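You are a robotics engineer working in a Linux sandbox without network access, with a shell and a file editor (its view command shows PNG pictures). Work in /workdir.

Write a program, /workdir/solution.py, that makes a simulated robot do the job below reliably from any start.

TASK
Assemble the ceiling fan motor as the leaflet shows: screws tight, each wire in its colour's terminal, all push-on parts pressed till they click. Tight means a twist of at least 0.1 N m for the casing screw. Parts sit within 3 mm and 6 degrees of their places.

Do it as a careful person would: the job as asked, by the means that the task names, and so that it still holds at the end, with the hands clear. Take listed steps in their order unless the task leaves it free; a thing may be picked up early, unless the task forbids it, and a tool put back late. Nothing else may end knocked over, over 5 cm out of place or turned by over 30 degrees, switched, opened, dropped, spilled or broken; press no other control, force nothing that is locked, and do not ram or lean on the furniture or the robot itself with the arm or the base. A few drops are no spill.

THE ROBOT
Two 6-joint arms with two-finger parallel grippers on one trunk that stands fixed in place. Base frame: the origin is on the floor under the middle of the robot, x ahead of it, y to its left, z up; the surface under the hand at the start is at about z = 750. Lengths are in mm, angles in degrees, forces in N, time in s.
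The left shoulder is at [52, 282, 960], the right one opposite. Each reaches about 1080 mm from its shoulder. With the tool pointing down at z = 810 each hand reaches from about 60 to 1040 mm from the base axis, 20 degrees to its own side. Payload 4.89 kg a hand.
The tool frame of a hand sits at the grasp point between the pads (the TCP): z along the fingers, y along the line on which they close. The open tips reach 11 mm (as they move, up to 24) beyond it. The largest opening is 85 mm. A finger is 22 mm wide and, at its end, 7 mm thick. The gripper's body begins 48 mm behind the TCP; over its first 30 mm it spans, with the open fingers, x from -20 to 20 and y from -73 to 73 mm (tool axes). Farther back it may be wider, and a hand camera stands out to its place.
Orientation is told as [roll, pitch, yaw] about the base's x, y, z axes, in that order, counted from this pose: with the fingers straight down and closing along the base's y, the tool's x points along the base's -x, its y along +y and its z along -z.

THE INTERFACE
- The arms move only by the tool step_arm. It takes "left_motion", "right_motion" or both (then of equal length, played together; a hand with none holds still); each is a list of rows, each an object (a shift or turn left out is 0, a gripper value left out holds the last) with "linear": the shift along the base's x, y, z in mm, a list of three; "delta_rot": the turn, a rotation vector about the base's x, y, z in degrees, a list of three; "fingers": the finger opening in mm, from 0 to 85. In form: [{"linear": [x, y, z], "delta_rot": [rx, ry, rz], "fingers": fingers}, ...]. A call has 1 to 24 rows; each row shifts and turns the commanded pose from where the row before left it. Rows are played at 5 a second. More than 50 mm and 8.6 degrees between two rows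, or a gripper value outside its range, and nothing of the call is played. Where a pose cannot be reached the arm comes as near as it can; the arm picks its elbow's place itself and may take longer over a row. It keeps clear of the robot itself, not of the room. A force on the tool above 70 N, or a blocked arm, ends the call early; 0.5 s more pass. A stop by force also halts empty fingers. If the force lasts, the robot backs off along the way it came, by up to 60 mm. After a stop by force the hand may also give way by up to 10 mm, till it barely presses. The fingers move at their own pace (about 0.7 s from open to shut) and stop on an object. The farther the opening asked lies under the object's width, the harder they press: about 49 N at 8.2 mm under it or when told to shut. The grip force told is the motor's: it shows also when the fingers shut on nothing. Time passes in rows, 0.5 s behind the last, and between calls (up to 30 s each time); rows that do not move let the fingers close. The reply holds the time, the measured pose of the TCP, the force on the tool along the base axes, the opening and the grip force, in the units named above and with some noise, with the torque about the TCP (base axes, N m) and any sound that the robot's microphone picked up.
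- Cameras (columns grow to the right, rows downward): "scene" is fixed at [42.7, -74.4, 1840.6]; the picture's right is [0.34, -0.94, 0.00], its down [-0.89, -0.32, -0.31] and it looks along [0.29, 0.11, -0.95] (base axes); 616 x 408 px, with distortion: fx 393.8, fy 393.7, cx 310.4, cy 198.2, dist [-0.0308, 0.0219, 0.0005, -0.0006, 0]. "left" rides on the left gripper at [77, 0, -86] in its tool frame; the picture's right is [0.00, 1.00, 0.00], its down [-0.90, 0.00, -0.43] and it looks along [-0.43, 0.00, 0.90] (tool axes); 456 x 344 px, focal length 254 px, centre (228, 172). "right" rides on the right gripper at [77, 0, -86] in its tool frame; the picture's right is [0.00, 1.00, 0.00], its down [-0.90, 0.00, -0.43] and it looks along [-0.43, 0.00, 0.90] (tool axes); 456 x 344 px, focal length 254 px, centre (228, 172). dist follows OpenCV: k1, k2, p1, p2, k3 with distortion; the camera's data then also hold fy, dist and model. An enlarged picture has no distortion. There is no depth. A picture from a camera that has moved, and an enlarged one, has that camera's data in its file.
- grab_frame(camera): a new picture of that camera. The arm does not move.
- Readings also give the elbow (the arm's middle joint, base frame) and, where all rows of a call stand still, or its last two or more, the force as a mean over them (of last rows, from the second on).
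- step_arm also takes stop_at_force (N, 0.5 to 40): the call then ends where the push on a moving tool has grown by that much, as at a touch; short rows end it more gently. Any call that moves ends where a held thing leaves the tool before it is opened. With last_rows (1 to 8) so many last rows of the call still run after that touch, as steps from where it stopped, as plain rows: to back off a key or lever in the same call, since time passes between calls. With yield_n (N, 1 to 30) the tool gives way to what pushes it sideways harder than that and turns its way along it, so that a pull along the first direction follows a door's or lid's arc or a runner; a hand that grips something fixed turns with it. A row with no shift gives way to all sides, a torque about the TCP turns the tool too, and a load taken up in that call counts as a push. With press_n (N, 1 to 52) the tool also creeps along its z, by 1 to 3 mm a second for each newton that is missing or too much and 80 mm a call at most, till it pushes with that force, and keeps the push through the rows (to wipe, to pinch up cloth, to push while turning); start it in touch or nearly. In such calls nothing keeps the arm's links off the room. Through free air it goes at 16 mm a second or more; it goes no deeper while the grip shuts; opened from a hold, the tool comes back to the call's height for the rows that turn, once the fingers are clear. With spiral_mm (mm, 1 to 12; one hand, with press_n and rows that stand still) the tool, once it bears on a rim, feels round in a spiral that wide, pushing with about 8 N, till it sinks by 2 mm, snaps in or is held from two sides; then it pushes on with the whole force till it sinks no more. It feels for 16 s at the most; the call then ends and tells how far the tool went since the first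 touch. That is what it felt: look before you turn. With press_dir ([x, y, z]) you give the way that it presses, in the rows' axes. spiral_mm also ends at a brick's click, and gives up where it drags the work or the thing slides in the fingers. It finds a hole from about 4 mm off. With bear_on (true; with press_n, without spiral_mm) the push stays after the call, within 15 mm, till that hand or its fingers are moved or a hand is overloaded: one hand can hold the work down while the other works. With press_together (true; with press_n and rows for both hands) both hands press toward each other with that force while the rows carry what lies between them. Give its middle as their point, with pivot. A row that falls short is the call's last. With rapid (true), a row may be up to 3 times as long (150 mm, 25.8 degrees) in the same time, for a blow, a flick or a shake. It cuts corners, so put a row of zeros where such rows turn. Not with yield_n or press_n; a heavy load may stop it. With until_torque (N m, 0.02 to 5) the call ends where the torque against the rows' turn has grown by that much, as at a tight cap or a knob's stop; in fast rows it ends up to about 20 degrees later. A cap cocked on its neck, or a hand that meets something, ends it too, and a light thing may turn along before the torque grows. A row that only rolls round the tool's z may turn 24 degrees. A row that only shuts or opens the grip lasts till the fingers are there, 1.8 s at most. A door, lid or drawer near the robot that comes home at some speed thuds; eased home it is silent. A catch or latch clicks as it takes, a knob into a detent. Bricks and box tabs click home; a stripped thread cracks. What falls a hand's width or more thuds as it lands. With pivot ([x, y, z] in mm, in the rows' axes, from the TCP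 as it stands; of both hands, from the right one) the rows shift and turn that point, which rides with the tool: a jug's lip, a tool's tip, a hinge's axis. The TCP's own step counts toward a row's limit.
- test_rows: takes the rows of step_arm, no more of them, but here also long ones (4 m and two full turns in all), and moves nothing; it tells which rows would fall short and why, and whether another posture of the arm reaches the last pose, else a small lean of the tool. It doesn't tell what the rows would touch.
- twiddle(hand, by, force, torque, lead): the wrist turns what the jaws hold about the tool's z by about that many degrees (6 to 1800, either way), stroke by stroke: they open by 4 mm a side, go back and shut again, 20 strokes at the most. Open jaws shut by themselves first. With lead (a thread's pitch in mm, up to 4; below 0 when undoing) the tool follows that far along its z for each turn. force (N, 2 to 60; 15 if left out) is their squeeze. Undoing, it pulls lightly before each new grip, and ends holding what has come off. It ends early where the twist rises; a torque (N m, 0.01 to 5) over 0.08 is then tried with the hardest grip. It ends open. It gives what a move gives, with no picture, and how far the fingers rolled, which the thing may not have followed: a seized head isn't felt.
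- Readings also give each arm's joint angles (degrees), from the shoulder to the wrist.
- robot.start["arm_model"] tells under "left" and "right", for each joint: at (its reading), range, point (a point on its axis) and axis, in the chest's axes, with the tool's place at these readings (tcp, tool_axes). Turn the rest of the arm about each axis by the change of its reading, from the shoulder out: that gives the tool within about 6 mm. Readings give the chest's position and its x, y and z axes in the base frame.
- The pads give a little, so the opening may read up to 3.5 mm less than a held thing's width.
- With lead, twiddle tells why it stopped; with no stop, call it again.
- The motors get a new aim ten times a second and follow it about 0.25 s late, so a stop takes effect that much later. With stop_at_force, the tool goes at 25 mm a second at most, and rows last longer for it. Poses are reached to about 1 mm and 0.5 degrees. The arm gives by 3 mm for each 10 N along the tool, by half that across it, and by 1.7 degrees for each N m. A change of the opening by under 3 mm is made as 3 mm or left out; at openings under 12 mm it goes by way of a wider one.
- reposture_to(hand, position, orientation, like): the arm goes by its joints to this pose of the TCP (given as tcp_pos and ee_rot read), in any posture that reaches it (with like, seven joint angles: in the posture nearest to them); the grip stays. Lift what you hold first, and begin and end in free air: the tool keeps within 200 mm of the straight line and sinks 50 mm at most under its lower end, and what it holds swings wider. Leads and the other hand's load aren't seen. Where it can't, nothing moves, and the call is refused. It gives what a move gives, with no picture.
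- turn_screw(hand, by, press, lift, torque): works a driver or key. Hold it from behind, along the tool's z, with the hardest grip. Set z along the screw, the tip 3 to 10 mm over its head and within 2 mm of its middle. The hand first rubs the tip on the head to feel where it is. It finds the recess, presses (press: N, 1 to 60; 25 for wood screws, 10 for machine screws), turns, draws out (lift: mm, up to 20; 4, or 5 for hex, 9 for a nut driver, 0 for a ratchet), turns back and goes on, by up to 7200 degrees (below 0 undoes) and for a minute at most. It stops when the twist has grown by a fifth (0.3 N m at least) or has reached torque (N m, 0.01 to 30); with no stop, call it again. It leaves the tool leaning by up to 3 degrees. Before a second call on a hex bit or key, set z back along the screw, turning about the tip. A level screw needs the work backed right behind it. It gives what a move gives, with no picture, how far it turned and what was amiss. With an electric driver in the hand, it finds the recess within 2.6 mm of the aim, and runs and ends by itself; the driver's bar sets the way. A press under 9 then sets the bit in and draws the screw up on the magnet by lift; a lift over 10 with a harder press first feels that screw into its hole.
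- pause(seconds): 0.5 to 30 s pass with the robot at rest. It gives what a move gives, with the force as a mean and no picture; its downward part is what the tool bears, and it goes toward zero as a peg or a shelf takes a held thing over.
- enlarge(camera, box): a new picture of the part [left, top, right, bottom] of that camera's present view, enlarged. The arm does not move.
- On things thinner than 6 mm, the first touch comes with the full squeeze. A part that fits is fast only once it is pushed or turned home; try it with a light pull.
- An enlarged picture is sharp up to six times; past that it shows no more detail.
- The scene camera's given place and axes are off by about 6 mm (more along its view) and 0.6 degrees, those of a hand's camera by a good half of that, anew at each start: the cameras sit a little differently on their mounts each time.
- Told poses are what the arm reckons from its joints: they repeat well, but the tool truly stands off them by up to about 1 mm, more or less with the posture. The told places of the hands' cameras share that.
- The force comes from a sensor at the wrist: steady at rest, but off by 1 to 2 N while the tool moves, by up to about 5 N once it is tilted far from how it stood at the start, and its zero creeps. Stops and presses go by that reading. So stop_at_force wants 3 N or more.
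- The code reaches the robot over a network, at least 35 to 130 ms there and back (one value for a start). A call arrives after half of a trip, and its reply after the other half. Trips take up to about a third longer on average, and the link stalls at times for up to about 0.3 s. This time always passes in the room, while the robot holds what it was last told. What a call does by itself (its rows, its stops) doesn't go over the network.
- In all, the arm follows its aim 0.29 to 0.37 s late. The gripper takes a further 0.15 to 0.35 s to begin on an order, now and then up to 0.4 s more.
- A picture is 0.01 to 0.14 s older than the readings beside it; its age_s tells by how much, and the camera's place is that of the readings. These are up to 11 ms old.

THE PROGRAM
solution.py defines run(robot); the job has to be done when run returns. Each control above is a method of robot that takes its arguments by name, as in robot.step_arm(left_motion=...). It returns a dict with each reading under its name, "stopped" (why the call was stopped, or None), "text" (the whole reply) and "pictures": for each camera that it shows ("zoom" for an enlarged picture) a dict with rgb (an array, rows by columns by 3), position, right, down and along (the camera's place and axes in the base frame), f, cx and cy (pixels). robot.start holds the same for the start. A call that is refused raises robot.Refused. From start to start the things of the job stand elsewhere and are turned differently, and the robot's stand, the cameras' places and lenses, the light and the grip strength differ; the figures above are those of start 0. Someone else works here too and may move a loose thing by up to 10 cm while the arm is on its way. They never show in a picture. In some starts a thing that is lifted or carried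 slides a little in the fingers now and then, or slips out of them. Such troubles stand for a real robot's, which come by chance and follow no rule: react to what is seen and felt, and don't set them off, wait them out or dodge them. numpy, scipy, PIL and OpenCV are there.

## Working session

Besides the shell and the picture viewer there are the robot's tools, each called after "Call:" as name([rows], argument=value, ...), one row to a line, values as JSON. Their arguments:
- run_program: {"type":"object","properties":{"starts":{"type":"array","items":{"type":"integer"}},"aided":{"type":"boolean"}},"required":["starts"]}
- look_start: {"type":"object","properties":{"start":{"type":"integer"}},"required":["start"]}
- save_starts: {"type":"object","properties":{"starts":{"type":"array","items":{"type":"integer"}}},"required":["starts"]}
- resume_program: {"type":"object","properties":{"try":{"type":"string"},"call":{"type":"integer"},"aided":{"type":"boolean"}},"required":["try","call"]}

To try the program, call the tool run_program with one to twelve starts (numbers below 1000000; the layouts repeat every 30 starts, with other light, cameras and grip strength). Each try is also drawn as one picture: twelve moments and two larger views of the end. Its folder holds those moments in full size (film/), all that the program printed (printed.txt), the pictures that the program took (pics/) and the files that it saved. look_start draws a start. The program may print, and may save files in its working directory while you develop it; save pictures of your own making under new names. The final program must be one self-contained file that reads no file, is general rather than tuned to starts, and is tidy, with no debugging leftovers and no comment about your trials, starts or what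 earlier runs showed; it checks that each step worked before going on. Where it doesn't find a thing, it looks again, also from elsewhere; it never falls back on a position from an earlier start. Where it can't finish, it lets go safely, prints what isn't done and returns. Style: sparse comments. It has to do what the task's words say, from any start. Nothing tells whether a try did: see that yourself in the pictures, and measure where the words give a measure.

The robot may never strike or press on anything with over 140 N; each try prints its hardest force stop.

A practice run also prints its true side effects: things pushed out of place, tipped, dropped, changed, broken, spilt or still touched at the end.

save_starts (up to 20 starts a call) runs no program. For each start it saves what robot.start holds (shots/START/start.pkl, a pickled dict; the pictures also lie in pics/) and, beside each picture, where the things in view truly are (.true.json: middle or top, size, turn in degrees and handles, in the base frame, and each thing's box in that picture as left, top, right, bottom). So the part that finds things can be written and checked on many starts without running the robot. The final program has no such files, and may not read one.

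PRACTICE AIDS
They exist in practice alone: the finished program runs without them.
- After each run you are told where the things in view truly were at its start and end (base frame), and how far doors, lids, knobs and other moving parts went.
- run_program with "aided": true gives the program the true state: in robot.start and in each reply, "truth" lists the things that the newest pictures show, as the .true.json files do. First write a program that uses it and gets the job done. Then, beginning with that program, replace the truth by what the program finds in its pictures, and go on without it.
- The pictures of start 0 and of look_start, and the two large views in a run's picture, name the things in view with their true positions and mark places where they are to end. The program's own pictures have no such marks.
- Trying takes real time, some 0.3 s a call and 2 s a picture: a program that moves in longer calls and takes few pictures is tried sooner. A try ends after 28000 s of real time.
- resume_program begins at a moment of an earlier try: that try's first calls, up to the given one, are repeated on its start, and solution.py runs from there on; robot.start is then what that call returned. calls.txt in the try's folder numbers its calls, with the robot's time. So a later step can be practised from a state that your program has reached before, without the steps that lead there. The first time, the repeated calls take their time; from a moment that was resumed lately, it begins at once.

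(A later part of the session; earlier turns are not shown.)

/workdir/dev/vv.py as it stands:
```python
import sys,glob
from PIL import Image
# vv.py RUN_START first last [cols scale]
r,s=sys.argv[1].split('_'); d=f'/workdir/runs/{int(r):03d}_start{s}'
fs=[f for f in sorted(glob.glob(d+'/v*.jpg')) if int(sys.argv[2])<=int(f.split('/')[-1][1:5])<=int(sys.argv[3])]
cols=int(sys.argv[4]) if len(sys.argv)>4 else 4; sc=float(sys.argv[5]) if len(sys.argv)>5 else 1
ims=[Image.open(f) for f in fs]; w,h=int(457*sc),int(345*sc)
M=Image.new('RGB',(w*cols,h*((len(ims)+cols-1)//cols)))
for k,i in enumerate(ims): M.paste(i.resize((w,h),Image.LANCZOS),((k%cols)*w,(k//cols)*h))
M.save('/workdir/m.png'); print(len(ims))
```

View /workdir/m.png

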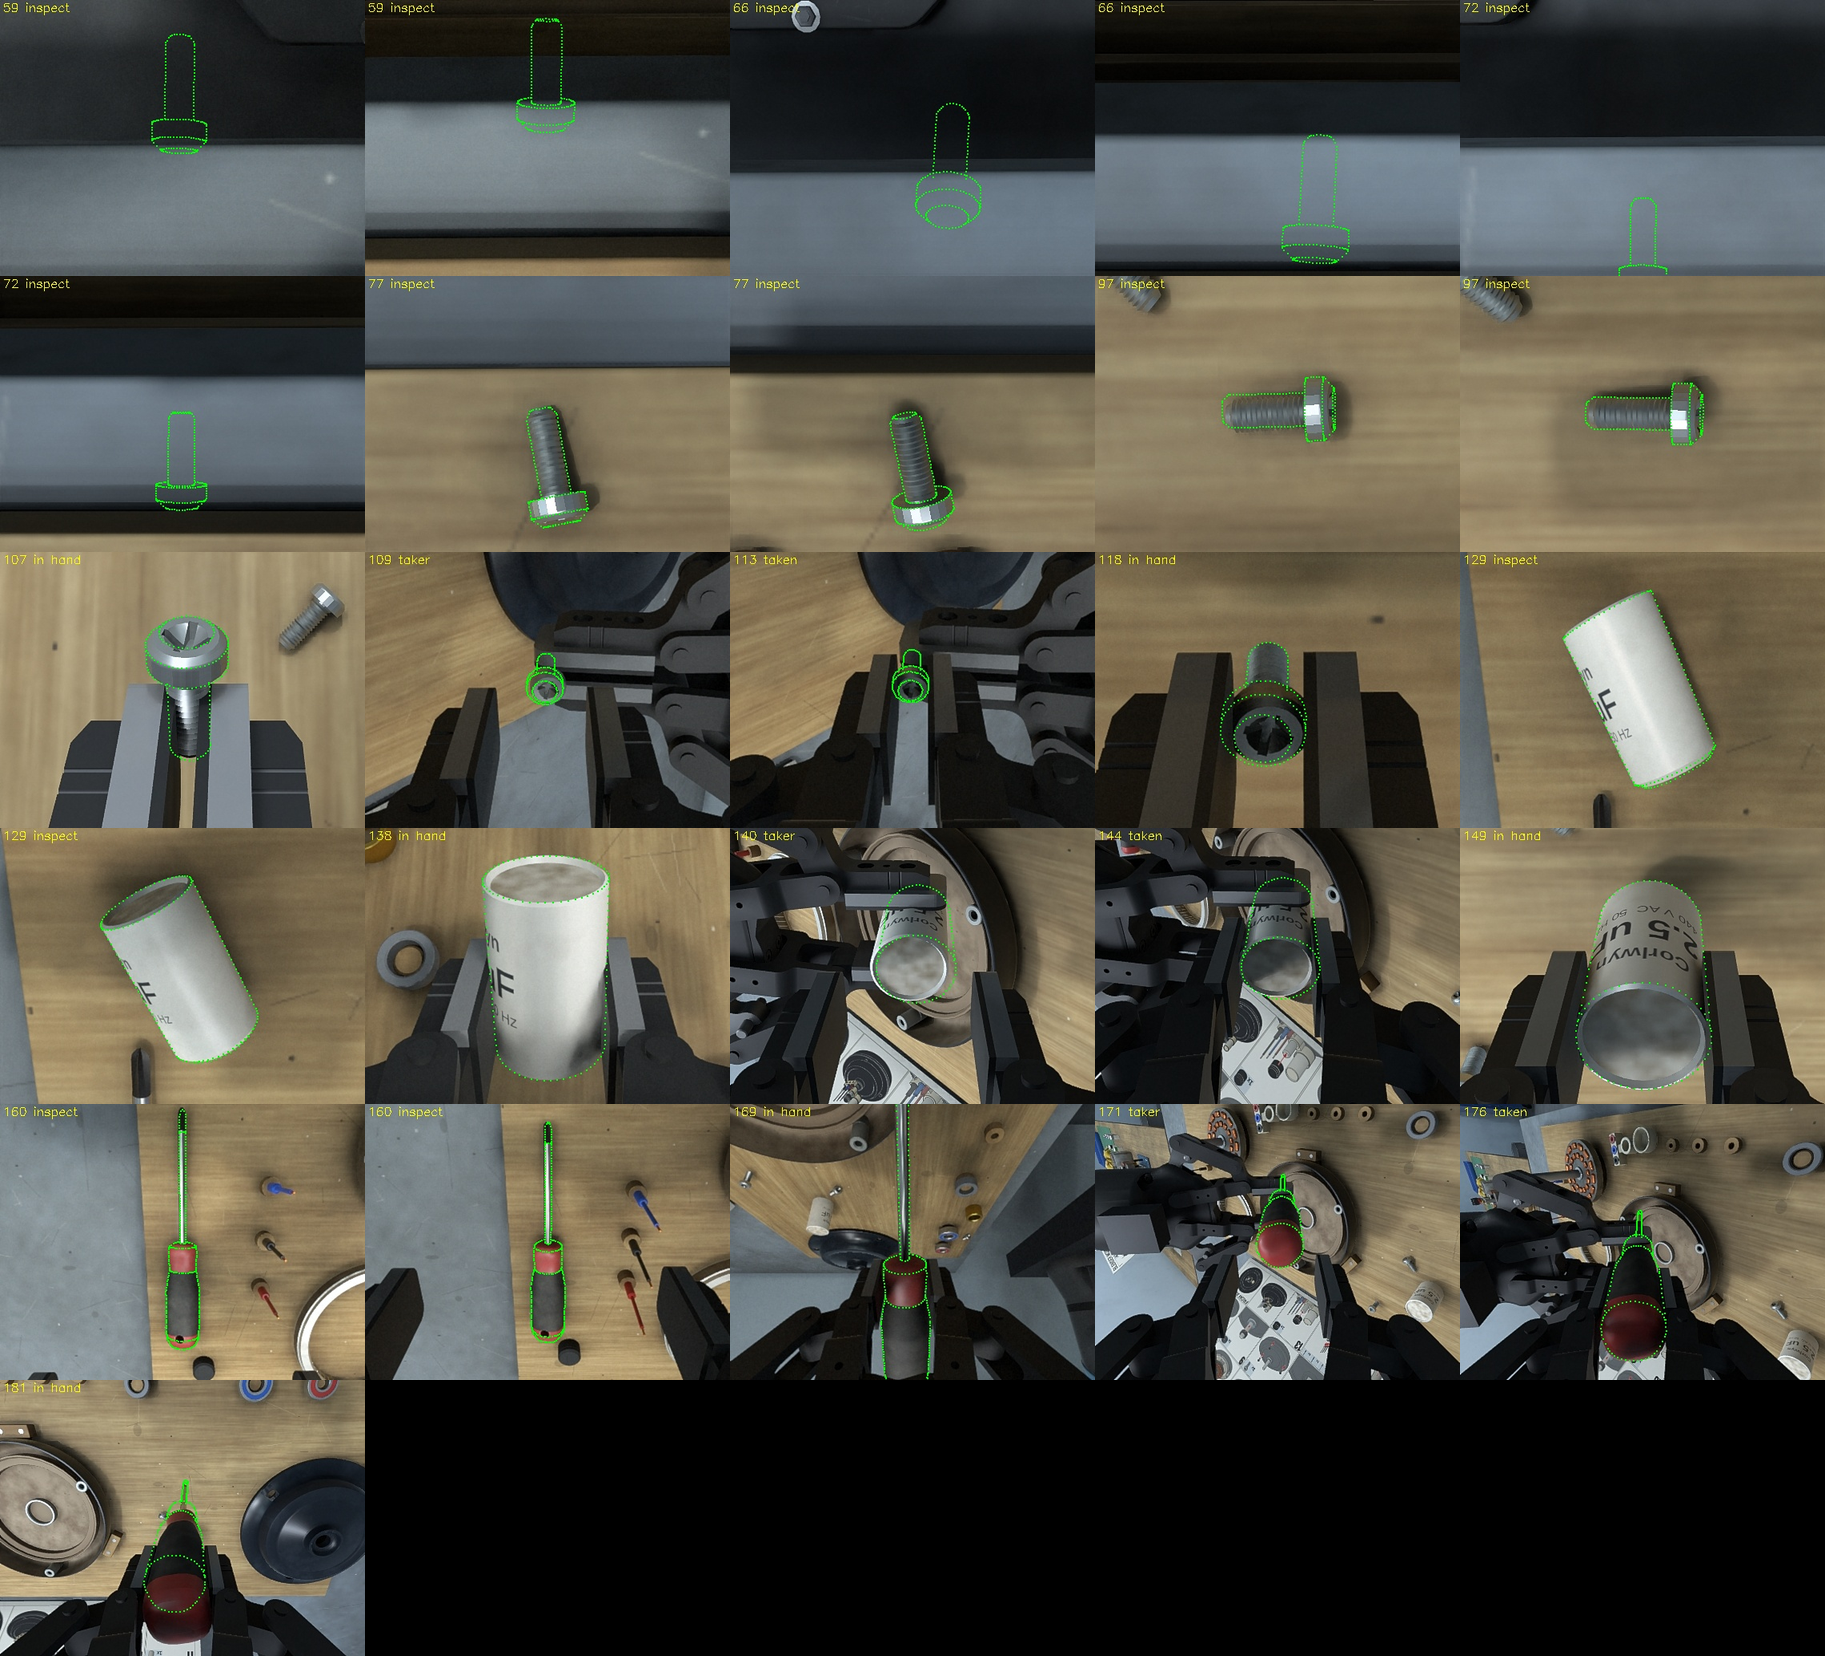

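```bash
cd /workdir; sed -n '/^#160/,$p' runs/017_start4/log.txt | cut -c1-230 ; sed -n '/^#1[45][0-9].*inspect screwdriver/,$p' runs/017_start8/log.txt | cut -c1-230| grep -A1 "^#"; sed -n '/^#147/,/^#159/p' runs/017_start5/log.txt | cut -c1-200;  sed -n '/^#91/,/^#104/p' runs/017_start5/log.txt | cut -c1-200; python3 dev/vv.py 17_5 91 217 5 0.8
```

```text
#160 t277 inspect screwdriver right 0 <479.4,-344.2,773.2 t85.5 b-0 y-4.8> 0.74
#161 t277 pick screwdriver right <495.4,-344.3,786.2 t180.0 b0 y179.5> 24.80 36.80 9.00
  162 R6  f=37 p[494.6,-344.0,828.5] r[0.1,0.0,-0.2] F[0.1,-0.2,0.2] T[0.04,0.02,0.02] op37.4 
  163 R1  p[494.5,-344.1,828.6] r[0.1,-0.1,-0.2] F[0.1,-0.4,0.3] T[0.06,0.01,0.02] op37.4 
  164 R22 stop_at_force=5.0 p[494.7,-344.4,786.5] r[0.1,-0.1,-0.2] F[-0.3,-0.2,0.6] T[0.03,-0.03,0.0] op37.4 
  165 R1  f=0 p[494.7,-344.3,786.5] r[0.1,-0.1,-0.2] F[-0.2,0.2,0.7] T[0.03,-0.01,0.0] op27.4 
  166 R1  p[494.7,-344.3,786.5] r[0.1,-0.1,-0.2] F[-0.2,0.0,0.3] T[0.06,0.01,0.0] op27.4 
  167 R5  p[494.4,-344.2,811.7] r[0.1,-0.1,-0.2] F[-0.1,0.3,-1.3] T[-0.03,-0.01,-0.01] op27.4 
  168 R22  p[431.6,131.3,910.8] r[-0.2,-40.8,90.7] F[-0.4,-1.4,-3.3] T[0.39,-0.01,0.0] op27.4 
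#169 t298 in hand screwdriver <15.6,-0.3,13.4 t94.4 b-180 y-4.2> <15.6,-0.3,13.4 t94.4 b-180 y-4.2> 0.46 <16.2,-0.4,13.0 t93.8 b-180 y-3.0> 0.48
#169 t298 handover <432.4,127.9,890.5 t45.4 b90 y87.0> <432.2,183.1,944.9 t134.6 b-90 y-179.5>
  170 L13  f=44 p[431.1,226.7,989.4] r[-45.1,-0.2,0.0] F[-1.2,-0.3,0.0] T[0.01,-0.15,0.08] op44.0 
#171 t302 taker
  172 L24 stop_at_force=5.0 p[430.6,193.0,956.2] r[-45.1,-0.3,0.0] F[-0.8,0.5,0.2] T[-0.05,-0.11,0.04] op44.0 
  173 L8 stop_at_force=5.0 p[431.1,181.5,944.6] r[-45.1,-0.2,0.0] F[-0.6,0.0,-0.1] T[-0.04,-0.1,0.01] op44.0 
  174 L1  f=0 p[431.0,182.0,944.3] r[-45.0,-0.3,0.0] F[-0.8,0.7,0.1] T[0.34,-0.02,-0.08] op29.2 
  175 L1  p[431.0,182.0,944.3] r[-44.9,-0.3,0.0] F[-0.9,0.5,0.1] T[0.22,-0.02,-0.14] op29.2 
#176 t313 taken
  177 R1  f=39 p[432.0,131.3,911.2] r[-0.1,-40.7,90.6] F[-0.4,-0.8,-2.4] T[0.31,-0.01,0.0] op40.0 
  178 R5  p[431.7,85.8,964.0] r[-0.1,-40.8,90.6] F[-0.4,-1.0,-2.8] T[0.37,-0.01,0.0] op40.0 
  179 R16  f=85 p[598.1,-399.5,1380.9] r[0.1,-0.2,0.2] F[0.3,0.1,-0.1] T[-0.01,0.05,0.0] op85.1 
  180 L10  p[472.1,259.5,956.9] r[0.3,-0.1,0.0] F[0.1,-0.2,-1.2] T[0.01,-0.01,0.01] op29.2 
#181 t323 in hand screwdriver <0.0,0.0,77.4 t180.0 b0 y180.0> <5.8,-1.5,80.2 t180.0 b0 y180.0> 0.36 <0.6,-1.7,92.3 t179.5 b-56 y-112.0> 0.45
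#181 t323 CHECKPOINT screwdriver
#142 t255 inspect screwdriver right 0 <430.3,-394.4,774.2 t85.3 b-0 y3.3> 0.75
#143 t255 pick screwdriver right <446.2,-394.5,787.3 t180.0 b0 y179.7> 24.80 36.80 9.00
  144 R7  f=37 p[446.1,-395.0,829.3] r[-0.3,-0.2,-0.2] F[0.2,-0.6,0.1] T[0.05,0.03,0.03] op36.4 
--
#151 t275 in hand screwdriver <16.3,1.2,14.0 t94.5 b-180 y4.2> <16.4,-0.1,14.0 t94.5 b-180 y4.2> 0.51 <17.1,0.1,13.7 t94.3 b-180 y4.6> 0.56
#151 t275 handover <425.9,-343.9,861.2 t45.1 b90 y94.2> <425.5,-289.0,915.8 t134.9 b-90 y-179.0>
  152 L20  f=44 p[424.3,-244.6,960.8] r[-44.8,-0.4,0.3] F[-0.2,3.1,3.1] T[0.01,-0.05,0.0] op43.0 
#153 t280 taker
  154 L24 stop_at_force=5.0 p[424.5,-278.6,927.3] r[-44.8,-0.4,0.3] F[-0.1,2.8,3.0] T[0.04,-0.05,0.01] op43.0 
--
#158 t291 taken
  159 R1  f=39 p[425.6,-339.3,880.9] r[-0.8,-40.8,90.6] F[-1.0,1.4,-0.8] T[-0.09,-0.12,-0.07] op39.2 
--
#163 t304 in hand screwdriver <0.0,0.0,77.4 t180.0 b0 y180.0> <6.8,-2.0,80.6 t180.0 b0 y180.0> 0.35 <0.6,-2.1,94.6 t179.6 b12 y24.0> 0.45
#163 t304 CHECKPOINT screwdriver
#147 t238 inspect stator right 0 <400.7,-164.5,789.3 t10.8 b-160 y-151.0> 0.56
   truth wound stator [394,-167,825] z[750,900] tilt 11 yaw -34
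#148 t238 pick stator right <387.2,-169.5,865.0 t169.2 b20 y40.4> 16 30 0.00
  149 R4  f=30 p[376.7,-172.6,917.1] r[3.7,-10.4,-0.3] F[-0.2,0.2,-0.6] T[0.02,-0.07,0.0] op30.1 
  150 R1  p[376.7,-172.4,914.2] r[3.8,-10.4,-0.4] F[0.2,0.1,-0.7] T[0.04,0.0,0.0] op30.1 
  151 R24 stop_at_force=5.0 p[383.8,-170.4,868.0] r[3.8,-10.4,-0.4] F[-0.6,0.3,0.1] T[0.0,-0.1,0.01] op30.1 
  152 R3 stop_at_force=5.0 p[384.9,-169.5,862.2] r[3.8,-10.4,-0.4] F[-1.1,0.7,0.0] T[-0.07,-0.16,-0.03] op30.1 
  153 R1  f=0 p[384.7,-170.0,862.2] r[3.8,-10.4,-0.4] F[-1.0,0.6,-0.3] T[0.12,-0.09,0.03] op15.7 
  154 R1  p[384.6,-170.1,862.2] r[3.8,-10.4,-0.4] F[-0.8,0.6,-0.3] T[0.13,-0.08,0.01] op15.7 
  155 R5  p[385.2,-169.9,887.4] r[3.7,-10.2,-0.3] F[-0.4,-0.6,-12.0] T[0.06,0.02,-0.01] op15.7 
  156 R12  p[560.1,60.1,900.9] r[0.0,-0.3,-0.2] F[-0.2,0.0,-10.9] T[0.03,-0.04,-0.01] op15.7 
#157 t256 in hand stator <-1.1,0.7,75.6 t179.7 b175 y-160.2> <3.2,-0.5,77.5 t179.7 b175 y-160.2> 0.39 <-1.9,0.0,87.1 t179.9 b-26 y156.4> 0.40
   truth wound stator [561,59,863] z[795,931] tilt 5 yaw -34
  158 R2  p[560.3,60.1,901.1] r[0.0,-0.3,-0.2] F[0.0,0.1,-10.9] T[0.01,-0.05,0.0] op15.7 
  159 R18 stop_at_force=8 p[560.0,60.5,880.9] r[0.1,-0.4,-0.1] F[0.6,0.6,-9.5] T[0.08,-0.17,0.04] op15.7 TOUCH
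#159 t261 insert True 14.55
#91 t150 inspect rotor right 0 <624.7,-154.1,783.5 t0.1 b149 y-0.0> 0.95
   truth fan rotor [624,-155,773] z[762,783] tilt 0 yaw -90
#92 t150 pick rotor right <624.6,-222.7,791.8 t180.0 b0 y180.0> 12.40 26.40 0.00
  93 R5  f=26 p[621.7,-222.3,814.3] r[0.1,-0.1,0.3] F[-0.4,-0.2,0.6] T[0.09,-0.06,0.01] op25.9 
  94 R1  p[621.7,-222.3,814.4] r[0.1,-0.1,0.3] F[-0.4,-0.1,0.6] T[0.06,-0.06,0.01] op25.9 
  95 R13 stop_at_force=5.0 p[621.6,-222.2,790.0] r[0.1,-0.1,0.3] F[-0.5,-0.5,0.4] T[0.11,-0.06,0.0] op25.9 
  96 R1  f=0 p[621.9,-222.3,789.9] r[0.1,-0.1,0.0] F[1.3,-0.1,0.1] T[-0.07,-0.18,-0.12] op12.2 
  97 R1  p[621.7,-222.3,789.9] r[0.0,-0.2,0.1] F[-0.1,-0.8,0.3] T[0.07,-0.4,-0.08] op12.2 
  98 R5  p[621.4,-222.5,814.4] r[-0.1,0.3,0.3] F[0.2,-0.8,-5.4] T[-0.2,0.04,-0.01] op12.2 
  99 R9  p[593.8,2.2,829.2] r[0.0,-0.5,30.1] F[0.0,-0.5,-4.7] T[-0.2,-0.17,-0.01] op12.2 
#100 t165 in hand rotor <-1.7,68.2,7.4 t179.9 b158 y-43.8> <-0.2,66.3,10.0 t179.9 b158 y-43.8> 0.30 <-0.5,67.8,10.9 t177.7 b93 y-173.5> 0.39
   truth fan rotor [561,60,811] z[800,823] tilt 0 yaw -59
  101 R2  p[594.0,1.9,829.3] r[0.1,0.2,30.1] F[-0.4,-0.5,-4.5] T[-0.18,-0.22,0.02] op12.2 
  102 R15 stop_at_force=8 p[594.5,1.4,803.3] r[0.9,0.1,30.0] F[0.2,0.3,-2.7] T[-0.2,-0.12,-0.06] op12.2 TOUCH
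#102 t170 insert True 2.47
  103 R4 press_n=10 p[594.5,1.6,802.8] r[0.9,-0.1,29.8] F[1.5,-2.0,5.5] T[0.26,-0.02,-0.16] op12.2 
  104 R4 press_n=2 p[594.0,1.5,803.6] r[0.4,0.2,30.1] F[0.8,-0.9,-2.0] T[0.04,-0.13,-0.14] op12.2 
#104 t173 pushed False 2.17
22
```

View /workdir/m.png

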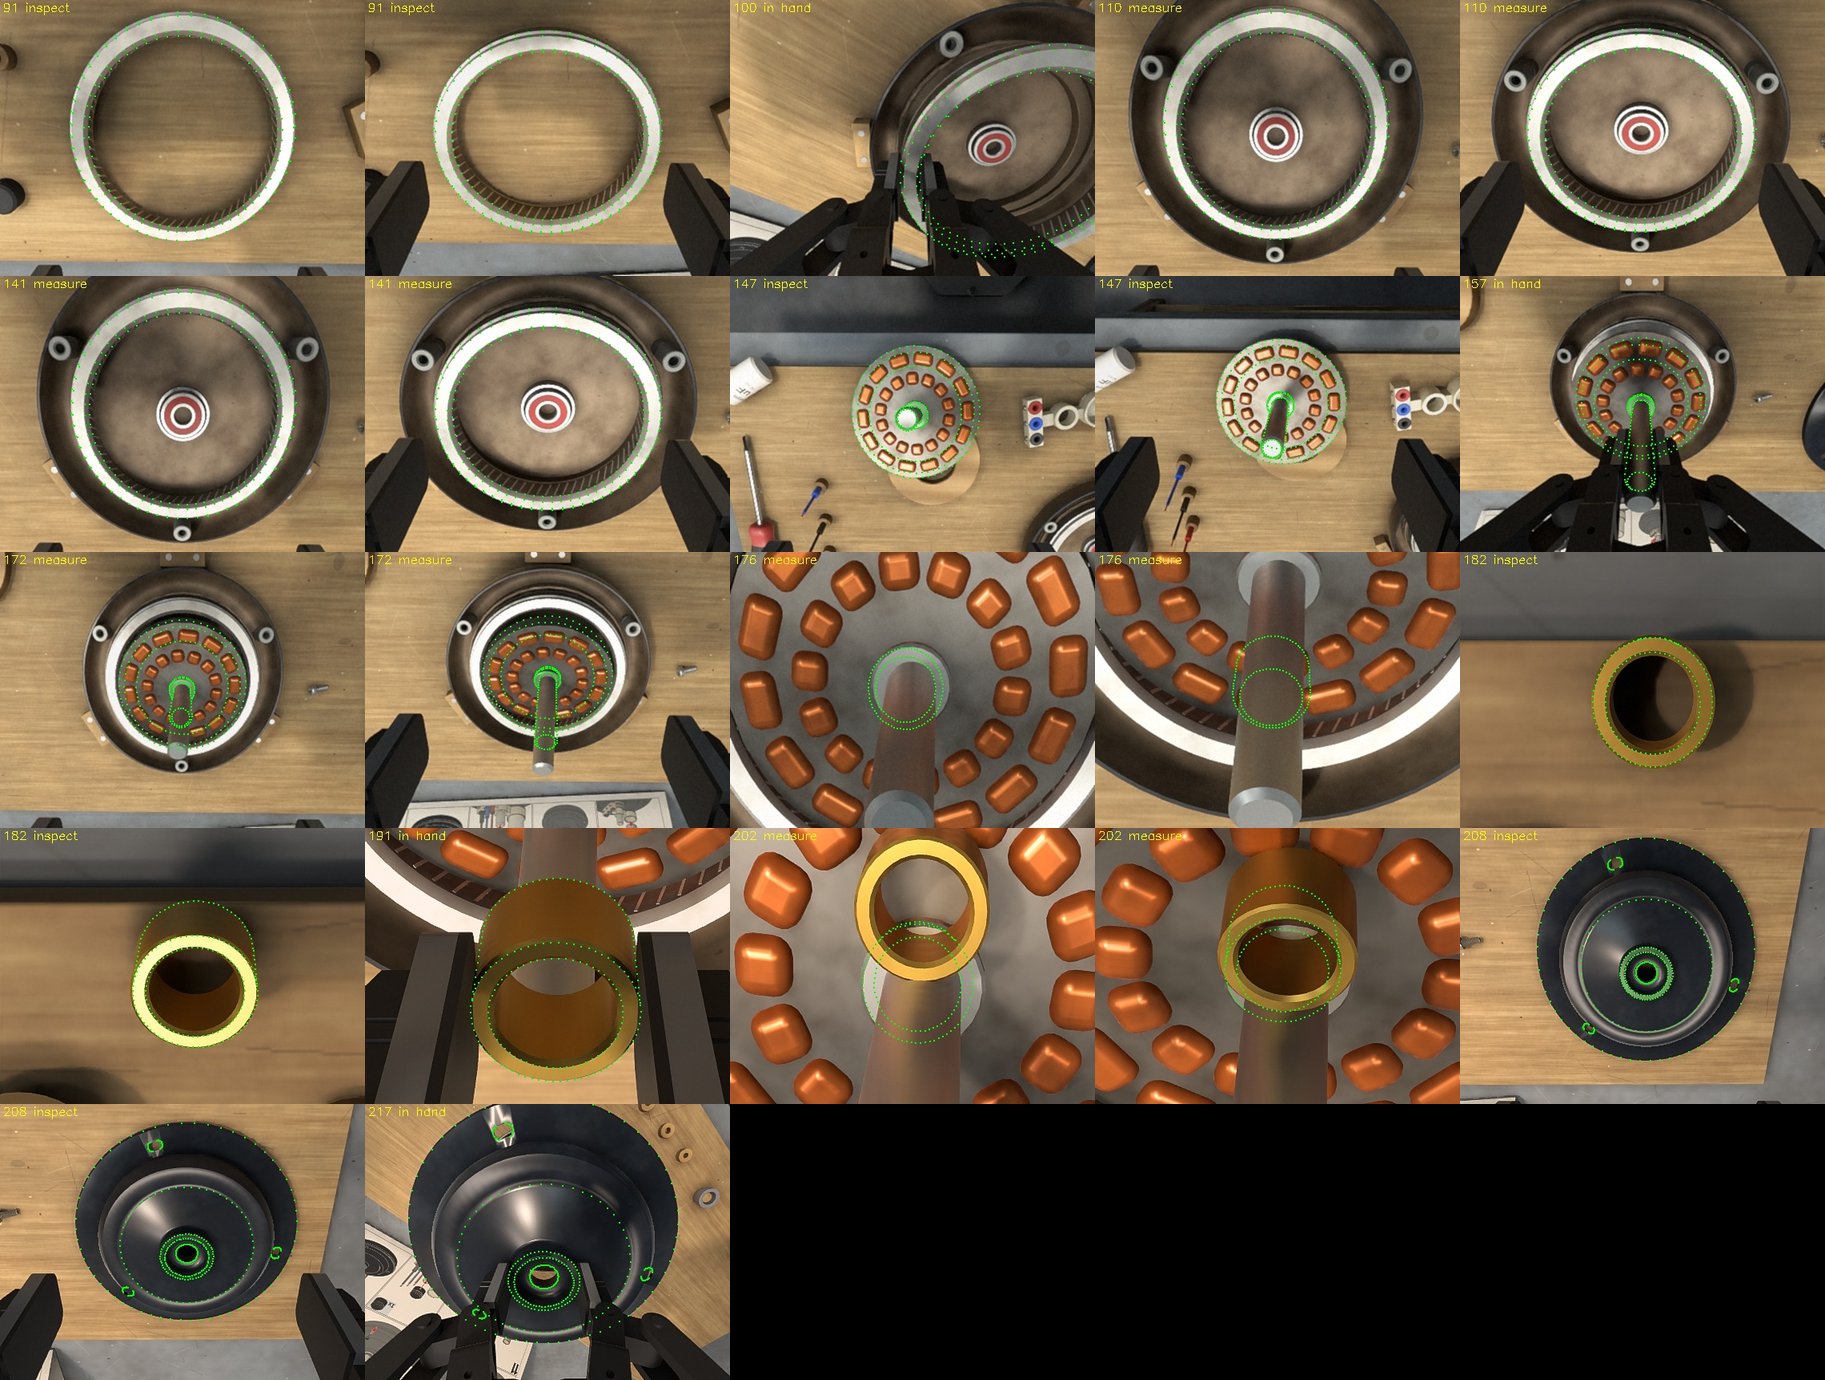

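```bash
cd /workdir && wc -l dev/*.py && nproc && free -g
```

```text
  154 dev/arm.py
  150 dev/bench.py
   14 dev/build.py
  355 dev/core.py
    9 dev/data.py
   80 dev/dbg.py
   15 dev/e1.py
   33 dev/e2.py
   53 dev/e3.py
   12 dev/e4.py
   77 dev/e5.py
    8 dev/e6.py
   36 dev/e7.py
   80 dev/geo.py
   61 dev/job.py
   35 dev/lib0.py
  189 dev/parts.py
   48 dev/setup.py
   26 dev/t1.py
   31 dev/t2.py
    9 dev/t3.py
   20 dev/t4.py
   18 dev/t5.py
   19 dev/t6.py
   30 dev/util.py
   10 dev/vv.py
  248 dev/work.py
   45 dev/x1.py
 1865 total
2
               total        used        free      shared  buff/cache   available
Mem:               3           0           3           0           0           3
Swap:              0           0           0
```

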